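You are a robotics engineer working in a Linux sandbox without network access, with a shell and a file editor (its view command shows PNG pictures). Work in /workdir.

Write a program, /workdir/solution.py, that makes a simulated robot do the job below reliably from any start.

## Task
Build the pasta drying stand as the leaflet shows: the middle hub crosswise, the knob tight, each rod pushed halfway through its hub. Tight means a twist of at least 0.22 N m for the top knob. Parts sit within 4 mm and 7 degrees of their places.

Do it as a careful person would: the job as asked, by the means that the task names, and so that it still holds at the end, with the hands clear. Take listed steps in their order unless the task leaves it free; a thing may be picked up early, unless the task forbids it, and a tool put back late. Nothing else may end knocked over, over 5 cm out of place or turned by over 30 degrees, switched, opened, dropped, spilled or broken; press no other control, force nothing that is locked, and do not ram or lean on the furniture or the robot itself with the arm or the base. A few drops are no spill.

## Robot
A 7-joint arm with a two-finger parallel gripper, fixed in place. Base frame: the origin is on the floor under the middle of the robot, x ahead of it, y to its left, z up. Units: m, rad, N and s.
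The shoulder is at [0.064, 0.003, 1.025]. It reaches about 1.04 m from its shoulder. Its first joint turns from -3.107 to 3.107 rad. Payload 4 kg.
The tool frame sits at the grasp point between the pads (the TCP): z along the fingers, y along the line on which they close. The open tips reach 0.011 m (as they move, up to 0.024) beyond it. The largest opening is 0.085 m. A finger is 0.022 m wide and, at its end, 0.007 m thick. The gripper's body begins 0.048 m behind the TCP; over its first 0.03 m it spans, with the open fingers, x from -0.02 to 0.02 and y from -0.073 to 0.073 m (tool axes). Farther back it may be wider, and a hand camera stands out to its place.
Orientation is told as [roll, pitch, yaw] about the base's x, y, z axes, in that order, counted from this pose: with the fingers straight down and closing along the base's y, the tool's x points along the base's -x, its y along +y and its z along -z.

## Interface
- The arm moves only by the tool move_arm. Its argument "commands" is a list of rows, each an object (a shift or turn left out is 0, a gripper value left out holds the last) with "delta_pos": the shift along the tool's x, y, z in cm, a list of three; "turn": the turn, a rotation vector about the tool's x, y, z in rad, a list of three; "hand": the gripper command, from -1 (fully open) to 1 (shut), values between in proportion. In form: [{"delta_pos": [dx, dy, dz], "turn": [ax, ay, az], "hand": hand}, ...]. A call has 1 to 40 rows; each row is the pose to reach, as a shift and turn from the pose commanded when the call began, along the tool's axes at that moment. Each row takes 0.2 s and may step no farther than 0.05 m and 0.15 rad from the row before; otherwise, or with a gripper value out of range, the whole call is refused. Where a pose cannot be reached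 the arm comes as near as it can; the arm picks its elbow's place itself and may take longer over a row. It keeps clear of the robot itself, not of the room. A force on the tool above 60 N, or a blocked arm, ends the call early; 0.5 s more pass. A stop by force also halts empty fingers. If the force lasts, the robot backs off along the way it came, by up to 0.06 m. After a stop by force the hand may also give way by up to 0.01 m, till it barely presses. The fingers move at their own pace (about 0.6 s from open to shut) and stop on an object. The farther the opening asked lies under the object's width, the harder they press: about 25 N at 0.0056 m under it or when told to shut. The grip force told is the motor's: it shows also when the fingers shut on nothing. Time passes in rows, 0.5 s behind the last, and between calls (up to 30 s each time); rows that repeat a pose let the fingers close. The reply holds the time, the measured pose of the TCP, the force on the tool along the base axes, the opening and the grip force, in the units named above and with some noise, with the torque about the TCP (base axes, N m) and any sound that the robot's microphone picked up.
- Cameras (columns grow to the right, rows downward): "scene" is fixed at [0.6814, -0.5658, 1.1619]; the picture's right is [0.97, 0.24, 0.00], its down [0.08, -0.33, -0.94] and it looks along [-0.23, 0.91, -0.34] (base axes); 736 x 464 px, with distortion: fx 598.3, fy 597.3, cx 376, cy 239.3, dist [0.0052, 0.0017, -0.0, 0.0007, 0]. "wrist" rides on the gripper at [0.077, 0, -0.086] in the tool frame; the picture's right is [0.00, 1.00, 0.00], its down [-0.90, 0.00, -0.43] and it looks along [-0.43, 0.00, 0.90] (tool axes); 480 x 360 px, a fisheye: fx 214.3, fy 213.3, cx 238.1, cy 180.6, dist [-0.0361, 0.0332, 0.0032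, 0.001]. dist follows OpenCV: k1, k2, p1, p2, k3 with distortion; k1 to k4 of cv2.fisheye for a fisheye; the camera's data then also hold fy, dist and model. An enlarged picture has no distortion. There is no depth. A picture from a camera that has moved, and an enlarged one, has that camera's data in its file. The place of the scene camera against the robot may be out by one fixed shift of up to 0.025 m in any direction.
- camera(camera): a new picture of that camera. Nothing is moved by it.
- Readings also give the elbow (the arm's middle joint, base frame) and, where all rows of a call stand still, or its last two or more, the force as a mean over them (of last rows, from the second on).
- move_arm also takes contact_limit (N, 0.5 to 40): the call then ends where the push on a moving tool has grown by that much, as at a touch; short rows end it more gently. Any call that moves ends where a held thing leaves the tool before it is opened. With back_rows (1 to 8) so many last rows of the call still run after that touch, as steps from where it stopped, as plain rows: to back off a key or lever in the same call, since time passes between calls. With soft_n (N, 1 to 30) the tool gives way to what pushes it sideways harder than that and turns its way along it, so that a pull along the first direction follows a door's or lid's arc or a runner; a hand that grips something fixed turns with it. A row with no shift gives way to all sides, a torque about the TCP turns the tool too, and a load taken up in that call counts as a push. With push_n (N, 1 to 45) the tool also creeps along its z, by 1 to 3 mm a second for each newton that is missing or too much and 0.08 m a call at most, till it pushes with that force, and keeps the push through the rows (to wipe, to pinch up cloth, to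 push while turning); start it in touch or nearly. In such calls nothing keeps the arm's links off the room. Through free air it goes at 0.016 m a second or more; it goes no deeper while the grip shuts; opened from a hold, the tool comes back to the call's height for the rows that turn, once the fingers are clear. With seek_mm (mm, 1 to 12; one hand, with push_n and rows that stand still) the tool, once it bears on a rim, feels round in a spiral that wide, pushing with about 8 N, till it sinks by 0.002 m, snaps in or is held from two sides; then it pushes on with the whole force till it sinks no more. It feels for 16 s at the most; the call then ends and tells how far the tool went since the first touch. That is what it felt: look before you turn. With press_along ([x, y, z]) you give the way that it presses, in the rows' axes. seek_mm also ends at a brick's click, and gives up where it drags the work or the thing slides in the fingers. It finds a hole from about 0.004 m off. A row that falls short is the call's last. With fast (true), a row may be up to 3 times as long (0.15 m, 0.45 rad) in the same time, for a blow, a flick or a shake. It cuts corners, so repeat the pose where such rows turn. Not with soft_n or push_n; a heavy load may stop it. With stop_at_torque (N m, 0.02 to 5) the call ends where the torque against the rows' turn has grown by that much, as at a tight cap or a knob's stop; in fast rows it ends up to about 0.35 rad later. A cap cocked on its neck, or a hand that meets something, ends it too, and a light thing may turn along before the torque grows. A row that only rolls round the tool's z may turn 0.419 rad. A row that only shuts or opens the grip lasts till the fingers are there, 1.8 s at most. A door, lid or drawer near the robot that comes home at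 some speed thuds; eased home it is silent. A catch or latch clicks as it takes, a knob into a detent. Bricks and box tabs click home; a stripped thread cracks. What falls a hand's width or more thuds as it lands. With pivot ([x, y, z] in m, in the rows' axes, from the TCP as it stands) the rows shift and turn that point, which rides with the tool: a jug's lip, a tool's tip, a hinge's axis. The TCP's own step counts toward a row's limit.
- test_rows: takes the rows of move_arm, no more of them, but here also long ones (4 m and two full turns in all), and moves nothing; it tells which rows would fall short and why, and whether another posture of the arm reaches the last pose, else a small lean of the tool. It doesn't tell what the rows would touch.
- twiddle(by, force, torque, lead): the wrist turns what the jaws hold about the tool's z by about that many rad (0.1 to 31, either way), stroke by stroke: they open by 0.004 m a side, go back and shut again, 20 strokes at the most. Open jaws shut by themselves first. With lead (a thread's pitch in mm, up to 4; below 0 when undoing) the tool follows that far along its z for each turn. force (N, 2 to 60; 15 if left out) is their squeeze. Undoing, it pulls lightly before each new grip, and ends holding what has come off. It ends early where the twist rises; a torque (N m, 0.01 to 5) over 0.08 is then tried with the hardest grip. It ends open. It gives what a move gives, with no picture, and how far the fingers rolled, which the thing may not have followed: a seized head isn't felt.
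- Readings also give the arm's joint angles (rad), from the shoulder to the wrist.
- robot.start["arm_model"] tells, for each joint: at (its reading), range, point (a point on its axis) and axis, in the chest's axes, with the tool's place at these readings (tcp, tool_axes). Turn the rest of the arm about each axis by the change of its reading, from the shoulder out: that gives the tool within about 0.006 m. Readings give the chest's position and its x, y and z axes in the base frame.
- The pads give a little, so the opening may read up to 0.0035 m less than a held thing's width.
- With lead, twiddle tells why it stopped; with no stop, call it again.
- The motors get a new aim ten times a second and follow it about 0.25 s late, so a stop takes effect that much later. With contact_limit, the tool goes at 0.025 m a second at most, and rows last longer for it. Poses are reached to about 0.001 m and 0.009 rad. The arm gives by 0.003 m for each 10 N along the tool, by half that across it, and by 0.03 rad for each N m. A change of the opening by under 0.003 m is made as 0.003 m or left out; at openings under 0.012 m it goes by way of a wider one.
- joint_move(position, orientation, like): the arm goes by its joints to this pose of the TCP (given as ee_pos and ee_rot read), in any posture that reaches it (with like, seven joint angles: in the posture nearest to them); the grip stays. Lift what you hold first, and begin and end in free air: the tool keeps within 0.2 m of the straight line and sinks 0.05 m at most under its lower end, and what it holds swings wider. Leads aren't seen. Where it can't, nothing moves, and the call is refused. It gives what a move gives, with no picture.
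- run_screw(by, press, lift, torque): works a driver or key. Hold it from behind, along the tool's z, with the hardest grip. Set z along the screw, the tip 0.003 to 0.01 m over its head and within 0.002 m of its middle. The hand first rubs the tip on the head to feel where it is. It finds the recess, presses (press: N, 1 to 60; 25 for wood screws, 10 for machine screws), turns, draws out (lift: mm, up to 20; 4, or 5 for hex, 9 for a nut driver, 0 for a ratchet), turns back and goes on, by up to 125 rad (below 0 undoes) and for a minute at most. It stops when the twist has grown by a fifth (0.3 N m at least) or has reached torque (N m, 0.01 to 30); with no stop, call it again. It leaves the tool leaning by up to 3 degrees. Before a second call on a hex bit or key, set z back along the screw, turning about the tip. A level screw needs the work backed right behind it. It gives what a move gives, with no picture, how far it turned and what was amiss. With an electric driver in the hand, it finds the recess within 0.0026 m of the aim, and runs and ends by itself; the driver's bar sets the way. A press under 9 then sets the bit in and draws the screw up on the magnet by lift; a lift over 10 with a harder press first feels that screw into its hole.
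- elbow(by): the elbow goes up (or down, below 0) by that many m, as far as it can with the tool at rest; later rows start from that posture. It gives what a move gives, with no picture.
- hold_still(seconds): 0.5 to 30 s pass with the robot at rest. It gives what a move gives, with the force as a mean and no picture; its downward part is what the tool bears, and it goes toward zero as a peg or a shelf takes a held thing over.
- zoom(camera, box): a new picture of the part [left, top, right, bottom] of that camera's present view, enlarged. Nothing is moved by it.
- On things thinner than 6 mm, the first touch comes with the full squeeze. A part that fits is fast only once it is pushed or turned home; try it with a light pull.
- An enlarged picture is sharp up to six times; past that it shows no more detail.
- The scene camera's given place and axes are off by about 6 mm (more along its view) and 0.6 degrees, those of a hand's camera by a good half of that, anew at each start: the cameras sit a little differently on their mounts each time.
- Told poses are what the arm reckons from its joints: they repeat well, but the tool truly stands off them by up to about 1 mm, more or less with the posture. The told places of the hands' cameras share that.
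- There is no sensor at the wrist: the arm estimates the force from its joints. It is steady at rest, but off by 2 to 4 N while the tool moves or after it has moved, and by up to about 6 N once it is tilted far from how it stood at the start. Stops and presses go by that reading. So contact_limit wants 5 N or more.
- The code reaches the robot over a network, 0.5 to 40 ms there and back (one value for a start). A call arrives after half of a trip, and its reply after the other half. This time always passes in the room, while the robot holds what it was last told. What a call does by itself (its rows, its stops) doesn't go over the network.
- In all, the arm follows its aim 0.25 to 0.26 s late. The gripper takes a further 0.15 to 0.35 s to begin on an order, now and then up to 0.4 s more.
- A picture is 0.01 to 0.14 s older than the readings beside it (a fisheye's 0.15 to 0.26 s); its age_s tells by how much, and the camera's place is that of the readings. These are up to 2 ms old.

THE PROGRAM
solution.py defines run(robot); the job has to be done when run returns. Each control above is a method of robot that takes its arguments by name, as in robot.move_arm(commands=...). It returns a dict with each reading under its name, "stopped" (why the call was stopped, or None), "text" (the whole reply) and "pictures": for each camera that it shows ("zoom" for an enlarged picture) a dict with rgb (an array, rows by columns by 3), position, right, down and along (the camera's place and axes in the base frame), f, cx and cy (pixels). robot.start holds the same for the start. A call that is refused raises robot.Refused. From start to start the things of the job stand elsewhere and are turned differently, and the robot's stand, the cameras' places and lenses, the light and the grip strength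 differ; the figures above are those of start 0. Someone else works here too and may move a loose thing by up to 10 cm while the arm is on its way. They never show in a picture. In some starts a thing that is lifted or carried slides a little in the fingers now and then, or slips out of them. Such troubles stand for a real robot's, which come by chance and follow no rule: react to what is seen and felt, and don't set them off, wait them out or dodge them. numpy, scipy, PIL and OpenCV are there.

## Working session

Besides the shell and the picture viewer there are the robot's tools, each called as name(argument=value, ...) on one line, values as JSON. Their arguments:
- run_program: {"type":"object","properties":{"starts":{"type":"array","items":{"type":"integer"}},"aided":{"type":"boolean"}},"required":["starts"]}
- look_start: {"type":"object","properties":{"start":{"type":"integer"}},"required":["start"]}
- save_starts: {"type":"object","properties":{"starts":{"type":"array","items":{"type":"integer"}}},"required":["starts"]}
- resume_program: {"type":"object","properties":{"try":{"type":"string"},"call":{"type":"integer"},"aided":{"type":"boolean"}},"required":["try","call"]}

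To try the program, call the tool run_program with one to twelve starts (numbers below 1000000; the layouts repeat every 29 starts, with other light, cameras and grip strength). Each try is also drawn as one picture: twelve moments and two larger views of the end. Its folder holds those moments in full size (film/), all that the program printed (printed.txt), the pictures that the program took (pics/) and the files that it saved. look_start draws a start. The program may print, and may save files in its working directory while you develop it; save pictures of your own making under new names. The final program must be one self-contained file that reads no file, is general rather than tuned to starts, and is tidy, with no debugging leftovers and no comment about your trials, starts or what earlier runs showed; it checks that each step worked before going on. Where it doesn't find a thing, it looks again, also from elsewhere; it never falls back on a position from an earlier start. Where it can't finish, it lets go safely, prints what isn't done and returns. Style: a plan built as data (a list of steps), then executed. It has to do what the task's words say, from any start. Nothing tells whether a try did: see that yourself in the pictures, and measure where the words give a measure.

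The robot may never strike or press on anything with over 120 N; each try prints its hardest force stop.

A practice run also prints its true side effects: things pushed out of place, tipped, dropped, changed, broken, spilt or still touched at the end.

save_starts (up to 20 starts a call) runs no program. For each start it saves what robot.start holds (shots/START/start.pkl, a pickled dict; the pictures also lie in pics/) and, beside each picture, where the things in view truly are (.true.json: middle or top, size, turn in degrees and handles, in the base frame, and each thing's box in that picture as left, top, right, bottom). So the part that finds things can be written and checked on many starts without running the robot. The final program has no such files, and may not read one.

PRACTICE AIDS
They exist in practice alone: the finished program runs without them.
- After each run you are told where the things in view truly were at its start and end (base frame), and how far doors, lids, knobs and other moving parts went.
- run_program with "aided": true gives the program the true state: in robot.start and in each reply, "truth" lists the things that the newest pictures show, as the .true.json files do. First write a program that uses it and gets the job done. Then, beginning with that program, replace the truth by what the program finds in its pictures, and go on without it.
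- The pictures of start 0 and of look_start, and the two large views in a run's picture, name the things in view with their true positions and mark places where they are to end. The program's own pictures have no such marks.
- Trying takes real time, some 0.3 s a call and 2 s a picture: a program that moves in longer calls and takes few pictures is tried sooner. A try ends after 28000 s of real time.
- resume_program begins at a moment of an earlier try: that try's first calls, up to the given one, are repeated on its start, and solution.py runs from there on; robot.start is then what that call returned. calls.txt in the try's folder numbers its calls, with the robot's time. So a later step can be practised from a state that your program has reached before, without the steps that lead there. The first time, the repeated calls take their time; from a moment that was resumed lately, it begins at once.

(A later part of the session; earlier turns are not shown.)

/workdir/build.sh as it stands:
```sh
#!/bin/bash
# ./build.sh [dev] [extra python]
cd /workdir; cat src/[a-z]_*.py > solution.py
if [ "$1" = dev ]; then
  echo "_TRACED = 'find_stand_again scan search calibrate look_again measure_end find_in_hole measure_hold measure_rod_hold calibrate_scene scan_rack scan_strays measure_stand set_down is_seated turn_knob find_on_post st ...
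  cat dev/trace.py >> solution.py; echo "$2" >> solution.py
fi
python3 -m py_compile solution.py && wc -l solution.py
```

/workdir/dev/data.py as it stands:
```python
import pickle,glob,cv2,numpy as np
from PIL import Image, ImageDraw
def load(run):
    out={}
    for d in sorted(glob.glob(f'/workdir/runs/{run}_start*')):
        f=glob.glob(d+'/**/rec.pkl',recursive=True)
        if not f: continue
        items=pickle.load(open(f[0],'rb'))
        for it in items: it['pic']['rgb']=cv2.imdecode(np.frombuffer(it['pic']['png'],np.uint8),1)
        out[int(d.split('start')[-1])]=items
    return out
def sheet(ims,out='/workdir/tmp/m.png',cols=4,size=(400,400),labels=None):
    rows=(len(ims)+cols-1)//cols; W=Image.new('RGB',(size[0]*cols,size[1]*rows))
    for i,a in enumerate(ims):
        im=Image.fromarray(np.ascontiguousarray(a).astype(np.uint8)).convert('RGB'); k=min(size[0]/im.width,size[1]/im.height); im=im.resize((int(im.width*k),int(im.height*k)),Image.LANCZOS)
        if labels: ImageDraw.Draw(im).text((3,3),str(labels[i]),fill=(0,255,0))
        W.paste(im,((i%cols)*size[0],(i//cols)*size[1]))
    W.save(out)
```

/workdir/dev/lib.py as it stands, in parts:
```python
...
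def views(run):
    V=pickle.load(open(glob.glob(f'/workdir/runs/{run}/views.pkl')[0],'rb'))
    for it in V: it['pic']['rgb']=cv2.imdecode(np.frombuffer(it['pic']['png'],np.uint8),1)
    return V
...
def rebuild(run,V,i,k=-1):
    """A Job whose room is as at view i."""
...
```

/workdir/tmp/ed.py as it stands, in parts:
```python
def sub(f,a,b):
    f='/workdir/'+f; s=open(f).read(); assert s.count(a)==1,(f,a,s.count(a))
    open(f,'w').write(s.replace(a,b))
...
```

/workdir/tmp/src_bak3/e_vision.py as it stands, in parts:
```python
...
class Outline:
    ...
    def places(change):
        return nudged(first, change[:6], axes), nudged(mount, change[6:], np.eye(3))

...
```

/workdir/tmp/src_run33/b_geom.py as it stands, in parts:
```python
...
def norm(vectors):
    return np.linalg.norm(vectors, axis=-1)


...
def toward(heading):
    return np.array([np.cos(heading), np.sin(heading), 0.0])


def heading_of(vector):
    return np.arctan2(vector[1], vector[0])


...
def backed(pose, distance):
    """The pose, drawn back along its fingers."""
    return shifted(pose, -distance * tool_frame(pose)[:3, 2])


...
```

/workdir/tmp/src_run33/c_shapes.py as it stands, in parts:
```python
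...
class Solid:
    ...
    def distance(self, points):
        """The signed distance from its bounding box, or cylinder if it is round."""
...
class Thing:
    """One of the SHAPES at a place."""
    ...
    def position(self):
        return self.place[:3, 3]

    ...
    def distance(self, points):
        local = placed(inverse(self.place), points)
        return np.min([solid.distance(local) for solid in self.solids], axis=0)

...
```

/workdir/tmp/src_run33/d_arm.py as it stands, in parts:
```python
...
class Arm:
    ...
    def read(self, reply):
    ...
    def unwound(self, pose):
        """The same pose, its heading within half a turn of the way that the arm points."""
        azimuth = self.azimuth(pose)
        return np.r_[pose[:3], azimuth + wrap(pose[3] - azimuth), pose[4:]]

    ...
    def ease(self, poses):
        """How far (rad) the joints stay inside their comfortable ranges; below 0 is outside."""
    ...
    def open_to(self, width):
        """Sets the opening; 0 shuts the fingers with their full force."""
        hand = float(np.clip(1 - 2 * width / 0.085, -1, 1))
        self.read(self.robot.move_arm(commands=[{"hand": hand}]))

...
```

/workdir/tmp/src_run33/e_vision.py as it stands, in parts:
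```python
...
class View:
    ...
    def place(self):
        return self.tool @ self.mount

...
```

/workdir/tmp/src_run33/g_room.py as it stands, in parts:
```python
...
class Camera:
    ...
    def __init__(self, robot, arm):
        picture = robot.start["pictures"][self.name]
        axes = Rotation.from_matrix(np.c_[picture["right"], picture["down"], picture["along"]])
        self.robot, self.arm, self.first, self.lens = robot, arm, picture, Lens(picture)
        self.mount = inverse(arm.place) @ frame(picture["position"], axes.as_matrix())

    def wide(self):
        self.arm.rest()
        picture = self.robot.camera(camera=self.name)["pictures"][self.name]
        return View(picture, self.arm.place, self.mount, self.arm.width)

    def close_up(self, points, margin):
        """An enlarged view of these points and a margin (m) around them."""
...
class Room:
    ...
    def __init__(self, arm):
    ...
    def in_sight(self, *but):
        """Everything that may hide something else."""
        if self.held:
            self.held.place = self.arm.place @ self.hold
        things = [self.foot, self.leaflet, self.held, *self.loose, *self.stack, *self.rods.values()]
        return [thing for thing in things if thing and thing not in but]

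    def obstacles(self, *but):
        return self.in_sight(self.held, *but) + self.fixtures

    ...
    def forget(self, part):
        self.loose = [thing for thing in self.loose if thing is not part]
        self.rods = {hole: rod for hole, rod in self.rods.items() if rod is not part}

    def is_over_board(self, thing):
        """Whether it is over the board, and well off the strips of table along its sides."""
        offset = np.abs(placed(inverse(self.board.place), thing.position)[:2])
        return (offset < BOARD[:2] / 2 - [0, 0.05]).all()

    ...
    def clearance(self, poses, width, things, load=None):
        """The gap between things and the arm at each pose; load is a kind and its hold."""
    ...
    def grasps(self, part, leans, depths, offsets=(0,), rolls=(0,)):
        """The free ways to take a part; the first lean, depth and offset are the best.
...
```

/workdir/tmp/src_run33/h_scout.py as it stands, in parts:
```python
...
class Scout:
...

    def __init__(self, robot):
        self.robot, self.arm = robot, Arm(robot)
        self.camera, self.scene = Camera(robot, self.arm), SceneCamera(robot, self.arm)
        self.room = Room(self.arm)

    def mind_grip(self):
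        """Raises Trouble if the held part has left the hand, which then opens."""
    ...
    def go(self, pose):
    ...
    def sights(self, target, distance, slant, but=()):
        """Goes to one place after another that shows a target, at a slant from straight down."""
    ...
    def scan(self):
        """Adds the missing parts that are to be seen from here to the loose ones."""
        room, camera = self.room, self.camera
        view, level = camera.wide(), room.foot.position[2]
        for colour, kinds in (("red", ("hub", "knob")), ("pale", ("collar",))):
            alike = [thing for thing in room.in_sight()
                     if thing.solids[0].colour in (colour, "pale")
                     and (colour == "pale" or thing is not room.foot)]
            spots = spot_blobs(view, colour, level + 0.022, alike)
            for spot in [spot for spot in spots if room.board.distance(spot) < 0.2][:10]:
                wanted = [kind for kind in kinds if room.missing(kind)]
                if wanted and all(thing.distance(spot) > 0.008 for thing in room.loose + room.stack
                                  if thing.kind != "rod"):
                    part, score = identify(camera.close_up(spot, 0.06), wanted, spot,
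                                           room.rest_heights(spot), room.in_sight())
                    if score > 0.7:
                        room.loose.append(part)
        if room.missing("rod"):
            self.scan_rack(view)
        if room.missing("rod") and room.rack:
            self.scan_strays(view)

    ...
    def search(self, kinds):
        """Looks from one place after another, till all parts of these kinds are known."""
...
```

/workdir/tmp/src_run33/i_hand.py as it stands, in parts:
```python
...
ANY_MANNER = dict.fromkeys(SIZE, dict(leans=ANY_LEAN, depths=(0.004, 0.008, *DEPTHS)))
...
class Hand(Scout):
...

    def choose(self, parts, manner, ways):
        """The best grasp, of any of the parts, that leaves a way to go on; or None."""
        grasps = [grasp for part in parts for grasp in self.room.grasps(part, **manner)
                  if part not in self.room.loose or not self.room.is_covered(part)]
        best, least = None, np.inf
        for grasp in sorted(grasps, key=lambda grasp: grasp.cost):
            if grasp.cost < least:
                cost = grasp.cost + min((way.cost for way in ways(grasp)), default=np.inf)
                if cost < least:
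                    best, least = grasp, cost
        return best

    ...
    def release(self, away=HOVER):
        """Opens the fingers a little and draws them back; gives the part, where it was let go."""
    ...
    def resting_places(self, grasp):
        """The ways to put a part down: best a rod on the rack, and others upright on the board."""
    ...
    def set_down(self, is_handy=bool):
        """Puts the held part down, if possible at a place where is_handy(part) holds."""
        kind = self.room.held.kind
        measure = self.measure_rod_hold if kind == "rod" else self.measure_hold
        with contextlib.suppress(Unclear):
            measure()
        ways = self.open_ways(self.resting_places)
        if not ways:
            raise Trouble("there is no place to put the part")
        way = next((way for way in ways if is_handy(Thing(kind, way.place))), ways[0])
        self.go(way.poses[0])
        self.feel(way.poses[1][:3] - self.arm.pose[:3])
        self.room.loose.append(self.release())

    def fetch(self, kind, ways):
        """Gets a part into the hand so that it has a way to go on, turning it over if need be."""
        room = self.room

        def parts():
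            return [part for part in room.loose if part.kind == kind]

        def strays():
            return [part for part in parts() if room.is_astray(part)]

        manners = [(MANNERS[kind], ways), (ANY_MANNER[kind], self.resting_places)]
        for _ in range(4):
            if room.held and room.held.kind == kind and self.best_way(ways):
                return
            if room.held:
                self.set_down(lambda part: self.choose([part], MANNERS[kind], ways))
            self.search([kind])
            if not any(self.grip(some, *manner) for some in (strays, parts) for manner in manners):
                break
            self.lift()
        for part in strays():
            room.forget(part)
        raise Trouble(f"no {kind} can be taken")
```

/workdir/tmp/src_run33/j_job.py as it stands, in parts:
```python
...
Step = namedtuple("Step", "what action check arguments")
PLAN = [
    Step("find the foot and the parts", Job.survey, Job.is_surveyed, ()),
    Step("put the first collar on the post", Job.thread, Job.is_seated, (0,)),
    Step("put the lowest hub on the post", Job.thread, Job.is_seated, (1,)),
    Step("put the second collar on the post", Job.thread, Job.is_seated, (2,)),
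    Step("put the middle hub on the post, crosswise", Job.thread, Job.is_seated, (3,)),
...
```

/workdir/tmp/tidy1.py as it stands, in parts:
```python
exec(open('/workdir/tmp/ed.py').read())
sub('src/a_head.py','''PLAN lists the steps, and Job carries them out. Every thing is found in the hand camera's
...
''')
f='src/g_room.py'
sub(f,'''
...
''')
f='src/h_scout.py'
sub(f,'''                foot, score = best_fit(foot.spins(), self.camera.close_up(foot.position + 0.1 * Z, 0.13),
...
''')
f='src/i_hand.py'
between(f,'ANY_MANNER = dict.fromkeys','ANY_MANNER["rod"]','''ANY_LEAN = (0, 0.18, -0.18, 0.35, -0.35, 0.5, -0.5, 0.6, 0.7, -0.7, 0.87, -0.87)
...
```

View /workdir/tmp/m.png

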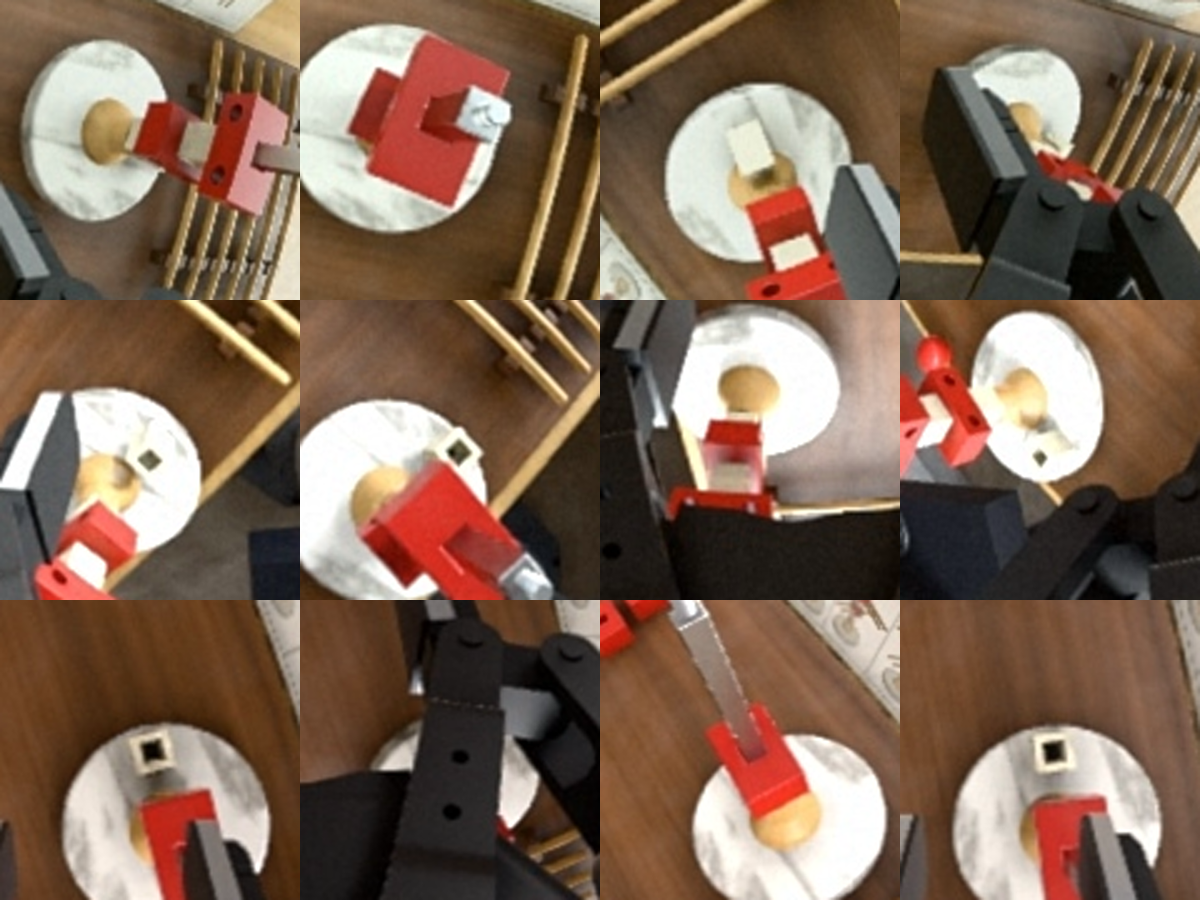

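```bash
cd /workdir && cat > tmp/v2.py <<'E'
import json
exec(open('/workdir/dev/lib.py').read())
V=views('033_start68')
job,t=rebuild('033_start68',V,89)
room=job.room; room.loose.append(t)
print(t.place, [ (x.kind,x.position) for x in room.loose])
t0=time.time()
G=list(room.grasps(t,**ANY_MANNER['hub'])); print(len(G),time.time()-t0)
for g in sorted(G,key=lambda g:g.cost):
    if g.width>0.05:
        W=list(job.resting_places(g))
        b=min(W,key=lambda w:w.cost) if W else None
        print('%.2f'%g.cost,g.width,g.pose[:3]*1000,np.degrees(g.pose[3:]),g.hold[:3,3]*1000,len(W),b and ('%.2f'%b.cost,b.place[2,2].round(2),np.degrees(b.poses[1][3:])))
E
python3 tmp/v2.py
```

```text
[[-0.72 -0.    0.69  0.39]
 [ 0.69  0.    0.72  0.34]
 [-0.    1.   -0.    0.77]
 [ 0.    0.    0.    1.  ]] [('knob', array([0.18, 0.39, 0.77])), ('rod', array([0.51, 0.25, 0.77])), ('rod', array([0.48, 0.27, 0.77])), ('rod', array([0.53, 0.22, 0.77])), ('rod', array([0.56, 0.2 , 0.77])), ('rod', array([0.59, 0.17, 0.77])), ('rod', array([0.61, 0.14, 0.77])), ('hub', array([0.39, 0.34, 0.77]))]
100 0.4839024543762207
0.81 0.066 [385.25 343.98 777.13] [46.27 -0.14  0.  ] [ 0. -0.  4.] 45 ('5.20', np.float64(-0.0), array([-43.42,   0.  ,   0.03]))
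0.96 0.066 [385.24 343.99 781.13] [46.27 -0.14  0.  ] [ 0. -0.  8.] 45 ('5.20', np.float64(-0.0), array([-43.42,   0.  ,   0.03]))
1.11 0.066 [385.23 344.   785.13] [46.27 -0.14  0.  ] [ 0. -0. 12.] 45 ('5.20', np.float64(-0.0), array([-43.42,   0.  ,   0.03]))
1.19 0.066 [384.75 343.47 777.07] [46.27 -0.14 10.31] [ 0. -0.  4.] 45 ('5.20', np.float64(0.0), array([91.58,  0.  , 10.35]))
1.19 0.066 [385.74 344.5  777.07] [ 46.27  -0.14 -10.31] [ 0. -0.  4.] 42 ('5.20', np.float64(-0.0), array([-43.42,   0.  , -10.28]))
1.26 0.066 [385.23 344.   789.13] [46.27 -0.14  0.  ] [ 0. -0. 16.] 45 ('5.20', np.float64(-0.0), array([-43.42,   0.  ,   0.03]))
1.35 0.066 [384.25 342.95 781.  ] [46.27 -0.14 10.31] [-0. -0.  8.] 45 ('5.20', np.float64(0.0), array([-43.42,   0.  ,  10.35]))
1.35 0.066 [386.23 345.02 781.  ] [ 46.27  -0.14 -10.31] [0. 0. 8.] 42 ('5.20', np.float64(-0.0), array([136.58,   0.  , -10.28]))
1.41 0.066 [385.22 344.01 793.13] [46.27 -0.14  0.  ] [ 0.  0. 20.] 45 ('5.20', np.float64(-0.0), array([-43.42,   0.  ,   0.03]))
1.50 0.066 [383.75 342.44 784.94] [46.27 -0.14 10.31] [ 0.  0. 12.] 45 ('5.20', np.float64(0.0), array([91.58, -0.  , 10.35]))
1.50 0.066 [386.72 345.55 784.94] [ 46.27  -0.14 -10.31] [-0.  0. 12.] 42 ('5.20', np.float64(-0.0), array([136.58,   0.  , -10.28]))
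1.56 0.066 [386.2  344.97 776.89] [ 46.27  -0.14 -20.05] [ 0. -0.  4.] 28 ('5.22', np.float64(0.0), array([-43.42,   0.  , -20.02]))
1.57 0.066 [385.21 344.02 797.13] [46.27 -0.14  0.  ] [ 0. -0. 24.] 45 ('5.20', np.float64(-0.0), array([-43.42,   0.  ,   0.03]))
1.65 0.066 [383.25 341.93 788.87] [46.27 -0.14 10.31] [-0.  0. 16.] 45 ('5.20', np.float64(0.0), array([91.58, -0.  , 10.35]))
1.65 0.066 [387.21 346.07 788.87] [ 46.27  -0.14 -10.31] [ 0. -0. 16.] 42 ('5.20', np.float64(-0.0), array([-43.42,   0.  , -10.28]))
1.71 0.066 [387.14 345.97 780.65] [ 46.27  -0.14 -20.05] [0. 0. 8.] 29 ('5.20', np.float64(0.0), array([-43.42,   0.  , -20.02]))
1.80 0.066 [382.75 341.42 792.81] [46.27 -0.14 10.31] [ 0.  0. 20.] 45 ('5.20', np.float64(0.0), array([91.58, -0.  , 10.35]))
1.80 0.066 [387.7  346.6  792.81] [ 46.27  -0.14 -10.31] [-0. -0. 20.] 42 ('5.20', np.float64(-0.0), array([136.58,   0.  , -10.28]))
1.87 0.066 [388.08 346.97 784.4 ] [ 46.27  -0.14 -20.05] [-0.  0. 12.] 29 ('5.20', np.float64(0.0), array([-43.42,   0.  , -20.02]))
1.88 0.066 [386.57 345.37 776.64] [ 46.27  -0.14 -28.65] [-0.  0.  4.] 24 ('5.24', np.float64(-0.0), array([-43.42,   0.  , -28.61]))
1.95 0.066 [382.24 340.91 796.74] [46.27 -0.14 10.31] [ 0. -0. 24.] 45 ('5.20', np.float64(0.0), array([91.58,  0.  , 10.35]))
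1.96 0.066 [388.18 347.12 796.74] [ 46.27  -0.14 -10.31] [-0.  0. 24.] 42 ('5.20', np.float64(-0.0), array([136.58,   0.  , -10.28]))
2.02 0.066 [389.02 347.97 788.16] [ 46.27  -0.14 -20.05] [-0.  0. 16.] 30 ('5.20', np.float64(0.0), array([-43.42,   0.  , -20.02]))
2.04 0.066 [387.89 346.76 780.15] [ 46.27  -0.14 -28.65] [ 0. -0.  8.] 24 ('5.20', np.float64(-0.0), array([-43.42,   0.  , -28.61]))
2.17 0.066 [389.96 348.96 791.92] [ 46.27  -0.14 -20.05] [ 0. -0. 20.] 31 ('5.20', np.float64(0.0), array([-43.42,   0.  , -20.02]))
2.19 0.066 [389.21 348.15 783.66] [ 46.27  -0.14 -28.65] [ 0.  0. 12.] 24 ('5.20', np.float64(-0.0), array([-43.42,   0.  , -28.61]))
2.26 0.066 [383.92 342.6  776.64] [226.27   0.14 -28.65] [0. 0. 4.] 24 ('5.24', np.float64(0.0), array([-43.42,   0.  , -28.68]))
2.32 0.066 [390.9  349.96 795.68] [ 46.27  -0.14 -20.05] [ 0.  0. 24.] 32 ('5.20', np.float64(0.0), array([-43.42,   0.  , -20.02]))
2.34 0.066 [390.53 349.54 787.17] [ 46.27  -0.14 -28.65] [ 0. -0. 16.] 24 ('5.20', np.float64(-0.0), array([-43.42,   0.  , -28.61]))
2.50 0.066 [391.85 350.93 790.68] [ 46.27  -0.14 -28.65] [ 0. -0. 20.] 24 ('5.20', np.float64(-0.0), array([-43.42,   0.  , -28.61]))
2.65 0.066 [393.17 352.33 794.19] [ 46.27  -0.14 -28.65] [-0.  0. 24.] 21 ('5.20', np.float64(-0.0), array([-43.42,   0.  , -28.61]))
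```

```bash
cd /workdir && n=$(grep -n DROP runs/033_start65/log.txt | sed -n 2p | cut -d: -f1); tail -n +$n runs/033_start65/log.txt | sed 's/  */ /g' | cut -c1-150 | head -22; echo ....;  n=$(grep -n DROP runs/033_start65/log.txt | sed -n 3p | cut -d: -f1); tail -n +$n runs/033_start65/log.txt | sed 's/  */ /g' | cut -c1-150 | head -16
cat > tmp/real_slips.py <<'E'
import glob,re
import numpy as np
for f in sorted(glob.glob('/workdir/runs/0[23]*/log.txt')):
    L=open(f).read().split('\n')
    foot=None
    for i,l in enumerate(L):
        m=re.search(r'fit v\d+ foot \S+ \[ *(\S+) +(\S+) ',l)
        if m: foot=np.array([float(m.group(1)),float(m.group(2))])
        if 'close_on' in l: last=l; drop=False
        if 'DROP' in l: drop=True
        if 'left the tool' in l and not drop:
            p=np.array(eval(re.search(r'\[[^\]]*\]',l).group(0)))*1000
            print(f.split('/')[3],last.split()[3],'dt %.1f'%(float(l.split()[0])-float(last.split()[0])),'from foot %d'%np.linalg.norm(p[:2]-foot),'h %d'%(p[2]-752))
E
python3 tmp/real_slips.py
```

```text
 206.8 #167 DROP hub [-72.4 -81. 245.4]
 208.2 #168 !! move_arm thud [0.3983, 0.3349, 1.0113] 0.0482 
 214.1 #172 TROUBLE the part slipped out of the fingers
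 214.1 #172 fetch 
 214.1 #172 search 
 214.1 #172 go [ 401 393 1058] [ 7 0 25]
 215.2 #173 scan 
 216.3 #176 identify v72 hub 0.95 [402.1 333. 775.6] moved [-13.9 -2.2 1.6] [ 17.8 22.7 -176.2] err [ 0.1 0. -1.4] tilt 19
 219.1 #177 go [171 513 832] [139 0 20]
 229.6 #183 look_again 
 230.6 #185 fit v73 hub 0.97 [151.8 527. 765.9] moved [-0.3 -1.5 0.4] [0. 0. 0.4] err [-0.2 0. -0.1] tilt 0
 230.6 #185 go [170 511 833] [140 0 20]
 232.8 #187 close_on hub [156 523 781] [140 0 20] w 0.040 cost 0.33
 238.8 #190 go [ 502 356 1065] [113 0 20]
 245.9 #195 measure_hold 
 246.9 #197 hold v74 hub 0.89 [ 499.8 361.4 1050. ] moved [-0.2 -0. -0.3] [-0. -0.1 0. ] err [-0.2 0.4 -1. ] tilt 1
 246.9 #197 measure_stand 
 246.9 #198 fit v75 foot 0.83 [475.7 416.6 752. ] moved [-0.2 0.1 0. ] [0. 0. 1.] err [-0.3 0.6 -0. ] tilt 0
 246.9 #198 go [ 478 411 1063] [114 0 20]
 259.6 #206 release 
 260.7 #207 !! move_arm thud [0.4778, 0.412, 1.0029] 0.0544 
 262.0 #208 go [536 287 925] [114 0 25]
....
 287.0 #227 DROP collar [-69.5 -26.7 281.3]
 288.1 #228 !! move_arm thud [0.4085, 0.3875, 1.0446] 0.0349 
 293.8 #232 TROUBLE the part slipped out of the fingers
 293.8 #232 fetch 
 293.8 #232 search 
 293.8 #232 go [ 442 376 1058] [111 0 25]
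 295.5 #233 scan 
 296.5 #236 identify v79 collar 1.00 [382.6 374.5 764.7] moved [ 0.8 -0.7 -9.2] [68.5 70.5 70.5] err [-0.4 0.5 -0.3] tilt 90
 298.7 #237 go [112 598 833] [78 0 20]
 303.3 #240 look_again 
 304.3 #242 fit v80 collar 0.97 [115.9 618.3 769.9] moved [-1.2 -2. 0.3] [0. 0. 0.3] err [-0.1 0.3 -0.1] tilt 0
 304.3 #242 go [111 596 833] [78 0 20]
 305.5 #243 close_on collar [115 614 781] [78 0 20] w 0.026 cost -0.04
 311.3 #246 go [ 418 390 1066] [24 0 20]
 318.8 #251 measure_hold 
 319.8 #253 hold v81 collar 0.84 [ 421.1 392.9 1055.4] moved [-0.2 0.4 1.1] [-0.3 0.5 0.1] err [ 0.1 -0.1 0.4] tilt 1
021_start119 hub dt 8.7 from foot 282 h 173
021_start122 rod dt 63.2 from foot 108 h 203
021_start124 rod dt 5.5 from foot 310 h 74
021_start126 rod dt 7.3 from foot 266 h 168
021_start126 rod dt 5.3 from foot 468 h 73
026_start126 hub dt 6.1 from foot 191 h 75
027_start100 hub dt 8.0 from foot 211 h 144
027_start118 hub dt 8.2 from foot 265 h 162
027_start12 hub dt 9.3 from foot 154 h 186
027_start14 hub dt 6.1 from foot 298 h 75
030_start100 knob dt 6.1 from foot 170 h 72
030_start118 hub dt 7.7 from foot 275 h 154
030_start119 rod dt 5.6 from foot 301 h 75
030_start124 collar dt 8.8 from foot 157 h 228
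030_start25 hub dt 7.5 from foot 244 h 140
031_start21 rod dt 7.2 from foot 245 h 130
031_start41 hub dt 9.2 from foot 136 h 173
032_start61 collar dt 7.2 from foot 165 h 168
032_start67 hub dt 5.7 from foot 208 h 72
033_start61 collar dt 7.0 from foot 297 h 132
033_start85 hub dt 7.9 from foot 195 h 165
```

```bash
cd /workdir && cat > tmp/e34.py <<'E'
exec(open('/workdir/tmp/ed.py').read())
sub('src/g_room.py','''    def is_over_board(self, thing):
''','''    def is_vacant(self, point):
        """Whether no known collar, hub or knob is at a point."""
        return all(part.distance(point) > 0.008
                   for part in self.loose + self.stack if part.kind != "rod")

    def is_over_board(self, thing):
''')
sub('src/h_scout.py','''                if wanted and all(thing.distance(spot) > 0.008 for thing in room.loose + room.stack
                                  if thing.kind != "rod"):
''','''                if wanted and room.is_vacant(spot):
''')
sub('src/h_scout.py','''                    if score > 0.7:
                        room.loose.append(part)
''','''                    if score > 0.7 and room.is_vacant(part.position):
                        room.loose.append(part)
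''')
f='src/i_hand.py'
sub(f,'''    def choose(self, parts, manner, ways):
''','''    def __init__(self, robot):
        super().__init__(robot)
        self.chance = np.random.default_rng(0)

    def choose(self, parts, manner, ways):
''')
sub(f,'''        """Puts the held part down, if possible at a place where is_handy(part) holds."""
''','''        """Puts the held part down where is_handy(part) holds, or else at any of the best places."""
''')
sub(f,'''        way = next((way for way in ways if is_handy(Thing(kind, way.place))), ways[0])
''','''        best = [way for way in ways if way.cost < ways[0].cost + 0.3]
        way = next((way for way in ways if is_handy(Thing(kind, way.place))),
                   best[self.chance.integers(len(best))])
''')
sub(f,'''        for part in strays():
            room.forget(part)
''','''        for part in parts():
            room.forget(part)
''')
E
python3 tmp/e34.py && ./build.sh && cat > tmp/v3.py <<'E'
import json
exec(open('/workdir/dev/lib.py').read())
V=views('033_start68')
job,t=rebuild('033_start68',V,89)
room=job.room; room.loose.append(t)
g=min(room.grasps(t,**ANY_MANNER['hub']),key=lambda g:g.cost)
room.forget(t)
W=list(job.resting_places(g)); c=min(w.cost for w in W)
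for w in W:
    if w.cost<c+0.3:
        p=Thing('hub',w.place); t0=time.time()
        ok=any(x.cost<3 for gg in room.grasps(p,leans=(0.6,0.7,-0.7,0.87,-0.87),depths=(0.004,0.008,0.012)) for x in job.resting_places(gg))
        print('%.2f'%w.cost,p.position,int(np.degrees(heading_of(p.place[:3,0]))),ok,'%.1f'%(time.time()-t0))
E
python3 tmp/v3.py
```

```text
1982 solution.py
5.34 [0.39 0.34 0.77] -43 False 0.3
5.34 [0.39 0.34 0.77] 1 False 0.6
5.34 [0.39 0.34 0.77] 46 False 0.8
5.34 [0.39 0.34 0.77] 91 True 0.3
5.34 [0.39 0.34 0.77] 136 False 0.3
5.36 [0.07 0.57 0.77] -1 True 0.3
5.36 [0.07 0.57 0.77] 43 True 0.9
5.36 [0.07 0.57 0.77] 88 False 0.6
5.36 [0.07 0.57 0.77] 133 False 0.4
5.36 [0.07 0.57 0.77] 178 True 0.3
5.34 [0.13 0.66 0.77] -6 True 0.3
5.34 [0.13 0.66 0.77] 38 False 0.6
5.34 [0.13 0.66 0.77] 83 False 0.6
5.34 [0.13 0.66 0.77] 128 False 0.2
5.34 [0.13 0.66 0.77] 173 True 0.3
```

```bash
cd /workdir && cat > dev/disc.py <<'E'
# dev: drop collars on the disc and look at them
def _disc(self):
    room, arm = self.room, self.arm
    rng = np.random.default_rng(int(room.foot.position[1] * 1e6))
    for k in range(2):
        self.fetch("collar", partial(self.seats, 0))
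        for _ in range(3000):
            p = room.foot.position + rng.uniform(0.05, 0.068) * toward(rng.uniform(0, 6.28)) + (0.022 + rng.uniform(0.04, 0.07)) * Z
            pose = arm.unwound(np.r_[p, rng.uniform(0, 6.28), 0, rng.uniform(0.2, 1.1)])
            if arm.ease([pose, backed(pose, 0.05)]).min() > 0.1 and room.clearance([pose, backed(pose, 0.05)], 0.045, room.obstacles() + room.tops, room.load).min() > 0.008: break
        self.go(pose); part = self.release(); room.loose.append(part); arm.open_to(0.04)
        for _ in itertools.islice(self.sights(room.foot.position + 0.03 * Z, 0.3, 0.35, room.in_sight()), 3):
            self.camera.wide(); self.camera.close_up(room.foot.position + 0.03 * Z, 0.1)
            _S['views'][-1]['foot'] = room.foot.place.copy()
PLAN[1:-1] = [Step('disc', _disc, lambda self: True, ())]
TRIES = 2
E
./build.sh dev "$(cat dev/disc.py)"
```

```text
2086 solution.py
```

run_program(starts=[61,67,85,24,14,119], aided=true)

```text
start 61: the program ran to its end; ended at 301 s after 231 calls; force stops 0; side effects: none; picture: runs/034_start61/film.png
truly, at the start (base frame, m): marble foot middle [0.489, 0.304, 0.89], turned -139.0 degrees; collar middle [0.17, 0.378, 0.77], turned 26.0 degrees; hub middle [0.152, 0.456, 0.766], turned -40.0 degrees; collar middle [0.335, 0.471, 0.77], turned -135.0 degrees; hub middle [0.216, 0.52, 0.766], turned -46.0 degrees; collar middle [0.302, 0.655, 0.77], turned -52.0 degrees; hub middle [0.238, 0.576, 0.766], turned 133.0 degrees; drying rod middle [0.554, 0.203, 0.771], turned -45.0 degrees; drying rod middle [0.58, 0.177, 0.771], turned -45.0 degrees; drying rod middle [0.606, 0.151, 0.771], turned -45.0 degrees; drying rod middle [0.632, 0.124, 0.771], turned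 -45.0 degrees; drying rod middle [0.658, 0.098, 0.771], turned -45.0 degrees; drying rod middle [0.684, 0.072, 0.771], turned -45.0 degrees; top knob middle [0.396, 0.181, 0.769], turned -30.0 degrees
truly, at the end (base frame, m): marble foot middle [0.489, 0.304, 0.89], turned -139.0 degrees; collar middle [0.17, 0.378, 0.77], turned 26.0 degrees; hub middle [0.152, 0.456, 0.766], turned -40.0 degrees; collar middle [0.48, 0.366, 0.787], turned -104.0 degrees; hub middle [0.216, 0.52, 0.766], turned -46.0 degrees; collar middle [0.302, 0.655, 0.77], turned -52.0 degrees; hub middle [0.238, 0.576, 0.766], turned 133.0 degrees; drying rod middle [0.554, 0.203, 0.771], turned -45.0 degrees; drying rod middle [0.58, 0.177, 0.771], turned -45.0 degrees; drying rod middle [0.606, 0.151, 0.771], turned -45.0 degrees; drying rod middle [0.632, 0.124, 0.771], turned -45.0 degrees; drying rod middle [0.658, 0.098, 0.771], turned -45.0 degrees; drying rod middle [0.684, 0.072, 0.771], turned -45.0 degrees; top knob middle [0.396, 0.181, 0.769], turned -30.0 degrees; pasta board middle [0.428, 0.329, 0.756], turned -45.0 degrees
The stand is built.

start 67: the program ran to its end; ended at 292 s after 229 calls; force stops 0; side effects: none; picture: runs/034_start67/film.png
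truly, at the start (base frame, m): marble foot middle [0.426, 0.361, 0.89], turned -145.0 degrees; collar middle [0.235, 0.604, 0.77], turned -31.0 degrees; hub middle [0.102, 0.503, 0.766], turned -40.0 degrees; collar middle [0.328, 0.595, 0.77], turned -114.0 degrees; hub middle [0.221, 0.513, 0.766], turned 62.0 degrees; collar middle [0.299, 0.666, 0.77], turned 45.0 degrees; hub middle [0.19, 0.706, 0.766], turned -54.0 degrees; drying rod middle [0.504, 0.251, 0.771], turned -45.0 degrees; drying rod middle [0.53, 0.224, 0.771], turned -45.0 degrees; drying rod middle [0.557, 0.198, 0.771], turned -45.0 degrees; drying rod middle [0.583, 0.172, 0.771], turned -45.0 degrees; drying rod middle [0.609, 0.146, 0.771], turned -45.0 degrees; drying rod middle [0.635, 0.12, 0.771], turned -45.0 degrees; top knob middle [0.15, 0.428, 0.769], turned 97.0 degrees; pasta board middle [0.378, 0.376, 0.756], turned -45.0 degrees; pasta stand leaflet middle [0.575, 0.547, 0.873], turned -45.0 degrees
truly, at the end (base frame, m): marble foot middle [0.426, 0.361, 0.89], turned -145.0 degrees; collar middle [0.235, 0.604, 0.77], turned -31.0 degrees; hub middle [0.102, 0.503, 0.766], turned -40.0 degrees; collar middle [0.469, 0.39, 0.792], turned 41.0 degrees; hub middle [0.221, 0.513, 0.766], turned 62.0 degrees; collar middle [0.299, 0.666, 0.77], turned 45.0 degrees; hub middle [0.19, 0.706, 0.766], turned -54.0 degrees; drying rod middle [0.504, 0.251, 0.771], turned -45.0 degrees; drying rod middle [0.53, 0.224, 0.771], turned -45.0 degrees; drying rod middle [0.557, 0.198, 0.771], turned -45.0 degrees; drying rod middle [0.583, 0.172, 0.771], turned -45.0 degrees; drying rod middle [0.609, 0.146, 0.771], turned -45.0 degrees; drying rod middle [0.635, 0.12, 0.771],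 turned -45.0 degrees; top knob middle [0.15, 0.428, 0.769], turned 97.0 degrees; pasta board middle [0.378, 0.376, 0.756], turned -45.0 degrees
The stand is built.

start 85: the program ran to its end; ended at 399 s after 352 calls; force stops 0; side effects: none; picture: runs/034_start85/film.png
truly, at the start (base frame, m): marble foot middle [0.29, 0.339, 0.89], turned -50.0 degrees; collar middle [0.078, 0.684, 0.77], turned 35.0 degrees; hub middle [0.064, 0.532, 0.766], turned -40.0 degrees; collar middle [0.093, 0.581, 0.77], turned -108.0 degrees; hub middle [0.285, 0.596, 0.766], turned 85.0 degrees; collar middle [-0.014, 0.584, 0.77], turned -173.0 degrees; hub middle [0.237, 0.691, 0.766], turned 167.0 degrees; drying rod middle [0.467, 0.281, 0.771], turned -45.0 degrees; drying rod middle [0.494, 0.255, 0.771], turned -45.0 degrees; drying rod middle [0.52, 0.229, 0.771], turned -45.0 degrees; drying rod middle [0.546, 0.203, 0.771], turned -45.0 degrees; drying rod middle [0.573, 0.177, 0.771], turned -45.0 degrees; drying rod middle [0.599, 0.151, 0.771], turned -45.0 degrees; top knob middle [0.146, 0.389, 0.769], turned 163.0 degrees; pasta board middle [0.341, 0.407, 0.756], turned -45.0 degrees
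truly, at the end (base frame, m): marble foot middle [0.29, 0.339, 0.89], turned -50.0 degrees; collar middle [0.264, 0.29, 0.792], turned -87.0 degrees; hub middle [0.064, 0.532, 0.766], turned -40.0 degrees; collar middle [0.341, 0.333, 0.787], turned -83.0 degrees; hub middle [0.285, 0.596, 0.766], turned 85.0 degrees; collar middle [-0.014, 0.584, 0.77], turned -173.0 degrees; hub middle [0.237, 0.691, 0.766], turned 167.0 degrees; drying rod middle [0.467, 0.281, 0.771], turned -45.0 degrees; drying rod middle [0.494, 0.255, 0.771], turned -45.0 degrees; drying rod middle [0.52, 0.229, 0.771], turned -45.0 degrees; drying rod middle [0.546, 0.203, 0.771], turned -45.0 degrees; drying rod middle [0.573, 0.177, 0.771], turned -45.0 degrees; drying rod middle [0.599, 0.151, 0.771], turned -45.0 degrees; top knob middle [0.146, 0.389, 0.769], turned 163.0 degrees; pasta board middle [0.341, 0.407, 0.756], turned -45.0 degrees
The stand is built.

start 24: the program ran to its end; ended at 371 s after 324 calls; force stops 0; side effects: none; picture: runs/034_start24/film.png
truly, at the start (base frame, m): marble foot middle [0.499, 0.371, 0.89], turned 112.0 degrees; collar middle [0.321, 0.704, 0.77], turned -109.0 degrees; hub middle [0.168, 0.469, 0.766], turned 97.0 degrees; collar middle [0.235, 0.396, 0.77], turned -91.0 degrees; hub middle [0.251, 0.555, 0.766], turned -46.0 degrees; collar middle [0.278, 0.359, 0.77], turned -154.0 degrees; hub middle [0.365, 0.648, 0.766], turned 88.0 degrees; drying rod middle [0.589, 0.238, 0.771], turned -45.0 degrees; drying rod middle [0.615, 0.212, 0.771], turned -45.0 degrees; drying rod middle [0.641, 0.186, 0.771], turned -45.0 degrees; drying rod middle [0.668, 0.16, 0.771], turned -45.0 degrees; drying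 rod middle [0.694, 0.134, 0.771], turned -45.0 degrees; drying rod middle [0.72, 0.107, 0.771], turned -45.0 degrees; top knob middle [0.339, 0.301, 0.769], turned 32.0 degrees; pasta board middle [0.463, 0.364, 0.756], turned -45.0 degrees
truly, at the end (base frame, m): marble foot middle [0.499, 0.371, 0.89], turned 112.0 degrees; collar middle [0.321, 0.704, 0.77], turned -109.0 degrees; hub middle [0.168, 0.469, 0.766], turned 97.0 degrees; collar middle [0.466, 0.336, 0.792], turned 3.0 degrees; hub middle [0.251, 0.555, 0.766], turned -46.0 degrees; collar middle [0.557, 0.378, 0.792], turned -160.0 degrees; hub middle [0.365, 0.648, 0.766], turned 88.0 degrees; drying rod middle [0.589, 0.238, 0.771], turned -45.0 degrees; drying rod middle [0.615, 0.212, 0.771], turned -45.0 degrees; drying rod middle [0.641, 0.186, 0.771], turned -45.0 degrees; drying rod middle [0.668, 0.16, 0.771], turned -45.0 degrees; drying rod middle [0.694, 0.134, 0.771], turned -45.0 degrees; drying rod middle [0.72, 0.107, 0.771], turned -45.0 degrees; top knob middle [0.339, 0.301, 0.769], turned 32.0 degrees; pasta board middle [0.463, 0.364, 0.756], turned -45.0 degrees
The stand is built.

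start 14: the program ran to its end; ended at 777 s after 701 calls; force stops 0; side effects: none; picture: runs/034_start14/film.png
truly, at the start (base frame, m): marble foot middle [0.375, 0.433, 0.89], turned 137.0 degrees; collar middle [0.201, 0.499, 0.77], turned -19.0 degrees; hub middle [0.025, 0.53, 0.766], turned 45.0 degrees; collar middle [0.105, 0.543, 0.77], turned 129.0 degrees; hub middle [0.141, 0.626, 0.766], turned 133.0 degrees; collar middle [0.168, 0.558, 0.77], turned -64.0 degrees; hub middle [0.211, 0.722, 0.766], turned 155.0 degrees; drying rod middle [0.448, 0.309, 0.771], turned -45.0 degrees; drying rod middle [0.474, 0.283, 0.771], turned -45.0 degrees; drying rod middle [0.5, 0.257, 0.771], turned -45.0 degrees; drying rod middle [0.526, 0.231, 0.771], turned -45.0 degrees; drying rod middle [0.552, 0.204, 0.771], turned -45.0 degrees; drying rod middle [0.578, 0.178, 0.771], turned -45.0 degrees; top knob middle [-0.017, 0.593, 0.769], turned -96.0 degrees; pasta board middle [0.322, 0.435, 0.756], turned -45.0 degrees
truly, at the end (base frame, m): marble foot middle [0.375, 0.434, 0.89], turned 137.0 degrees; collar middle [0.239, 0.547, 0.77], turned 117.0 degrees; hub middle [0.025, 0.53, 0.766], turned 45.0 degrees; collar middle [0.324, 0.418, 0.792], turned 89.0 degrees; hub middle [0.141, 0.627, 0.766], turned 133.0 degrees; collar middle [0.4, 0.398, 0.787], turned -46.0 degrees; hub middle [0.211, 0.722, 0.766], turned 155.0 degrees; drying rod middle [0.448, 0.309, 0.771], turned -45.0 degrees; drying rod middle [0.474, 0.283, 0.771], turned -45.0 degrees; drying rod middle [0.5, 0.257, 0.771], turned -45.0 degrees; drying rod middle [0.526, 0.231, 0.771], turned -45.0 degrees; drying rod middle [0.552, 0.204,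 0.771], turned -45.0 degrees; drying rod middle [0.578, 0.178, 0.771], turned -45.0 degrees; top knob middle [-0.017, 0.593, 0.769], turned -96.0 degrees; pasta board middle [0.322, 0.435, 0.756], turned -45.0 degrees
disc: the hand did not get where it should
disc: the hand did not get where it should
draw the hand clear: the hand did not get where it should
Not done: disc

start 119: the program ran to its end; ended at 307 s after 237 calls; force stops 0; side effects: none; picture: runs/034_start119/film.png
truly, at the start (base frame, m): marble foot middle [0.489, 0.304, 0.89], turned -139.0 degrees; collar middle [0.17, 0.378, 0.77], turned 26.0 degrees; hub middle [0.152, 0.456, 0.766], turned -40.0 degrees; collar middle [0.335, 0.471, 0.77], turned -135.0 degrees; hub middle [0.216, 0.52, 0.766], turned -46.0 degrees; collar middle [0.302, 0.655, 0.77], turned -52.0 degrees; hub middle [0.238, 0.576, 0.766], turned 133.0 degrees; drying rod middle [0.554, 0.203, 0.771], turned -45.0 degrees; drying rod middle [0.58, 0.177, 0.771], turned -45.0 degrees; drying rod middle [0.606, 0.151, 0.771], turned -45.0 degrees; drying rod middle [0.632, 0.124, 0.771], turned -45.0 degrees; drying rod middle [0.658, 0.098, 0.771], turned -45.0 degrees; drying rod middle [0.684, 0.072, 0.771], turned -45.0 degrees; top knob middle [0.396, 0.181, 0.769], turned -30.0 degrees; pasta board middle [0.428, 0.329, 0.756], turned -45.0 degrees; pasta stand leaflet middle [0.611, 0.512, 0.873], turned -45.0 degrees
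truly, at the end (base frame, m): marble foot middle [0.489, 0.304, 0.89], turned -139.0 degrees; collar middle [0.17, 0.378, 0.77], turned 26.0 degrees; hub middle [0.152, 0.456, 0.766], turned -40.0 degrees; collar middle [0.494, 0.36, 0.792], turned -110.0 degrees; hub middle [0.216, 0.52, 0.766], turned -46.0 degrees; collar middle [0.302, 0.655, 0.77], turned -52.0 degrees; hub middle [0.238, 0.576, 0.766], turned 133.0 degrees; drying rod middle [0.554, 0.203, 0.771], turned -45.0 degrees; drying rod middle [0.58, 0.177, 0.771], turned -45.0 degrees; drying rod middle [0.606, 0.151, 0.771], turned -45.0 degrees; drying rod middle [0.632, 0.124, 0.771], turned -45.0 degrees; drying rod middle [0.658, 0.098, 0.771], turned -45.0 degrees; drying rod middle [0.684, 0.072, 0.771], turned -45.0 degrees; top knob middle [0.396, 0.181, 0.769], turned -30.0 degrees; pasta board middle [0.428, 0.329, 0.756], turned -45.0 degrees
The stand is built.
```

```bash
cd /workdir && grep -n -B3 TROUBLE runs/034_start14/log.txt | sed 's/  */ /g' | cut -c1-170; cat > tmp/v4.py <<'E'
exec(open('/workdir/dev/lib.py').read())
ims=[];lab=[]
for s in (61,67,85,24,14,119):
    V=views(f'034_start{s}'); I=[i for i,it in enumerate(V) if 'foot' in it]
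    for i in I[:1]+I[-3:]:
        ims.append(V[i]['pic']['rgb']); lab.append(f'{s} v{i}')
sheet(ims,cols=6,size=(260,260),labels=lab)
E
python3 tmp/v4.py
```

```text
212- 356.3 #303 go [373 334 955] [90 0 43]
213- 360.1 #308 go [281 397 955] [22 0 43]
214- 370.1 #313 go [467 394 955] [157 0 43]
215: 381.8 #317 TROUBLE the hand did not get where it should
--
486- 723.6 #673 go [179 507 832] [-18 0 20]
487- 724.7 #674 close_on collar [196 501 781] [-18 0 20] w 0.026 cost -0.04
488- 730.6 #677 go [431 403 818] [139 0 50]
489: 742.0 #681 TROUBLE the hand did not get where it should
--
492- 742.0 #681 measure_hold 
493- 743.0 #683 hold v423 collar 0.74 [429. 405.8 831.8] moved [ 1.2 -0.5 7.2] [-8.2 -9.6 -0.3] err [0. 0.8 2.8] tilt 21
494- 743.0 #683 go [240 541 814] [117 0 32]
495: 747.4 #684 TROUBLE the hand did not get where it should
```

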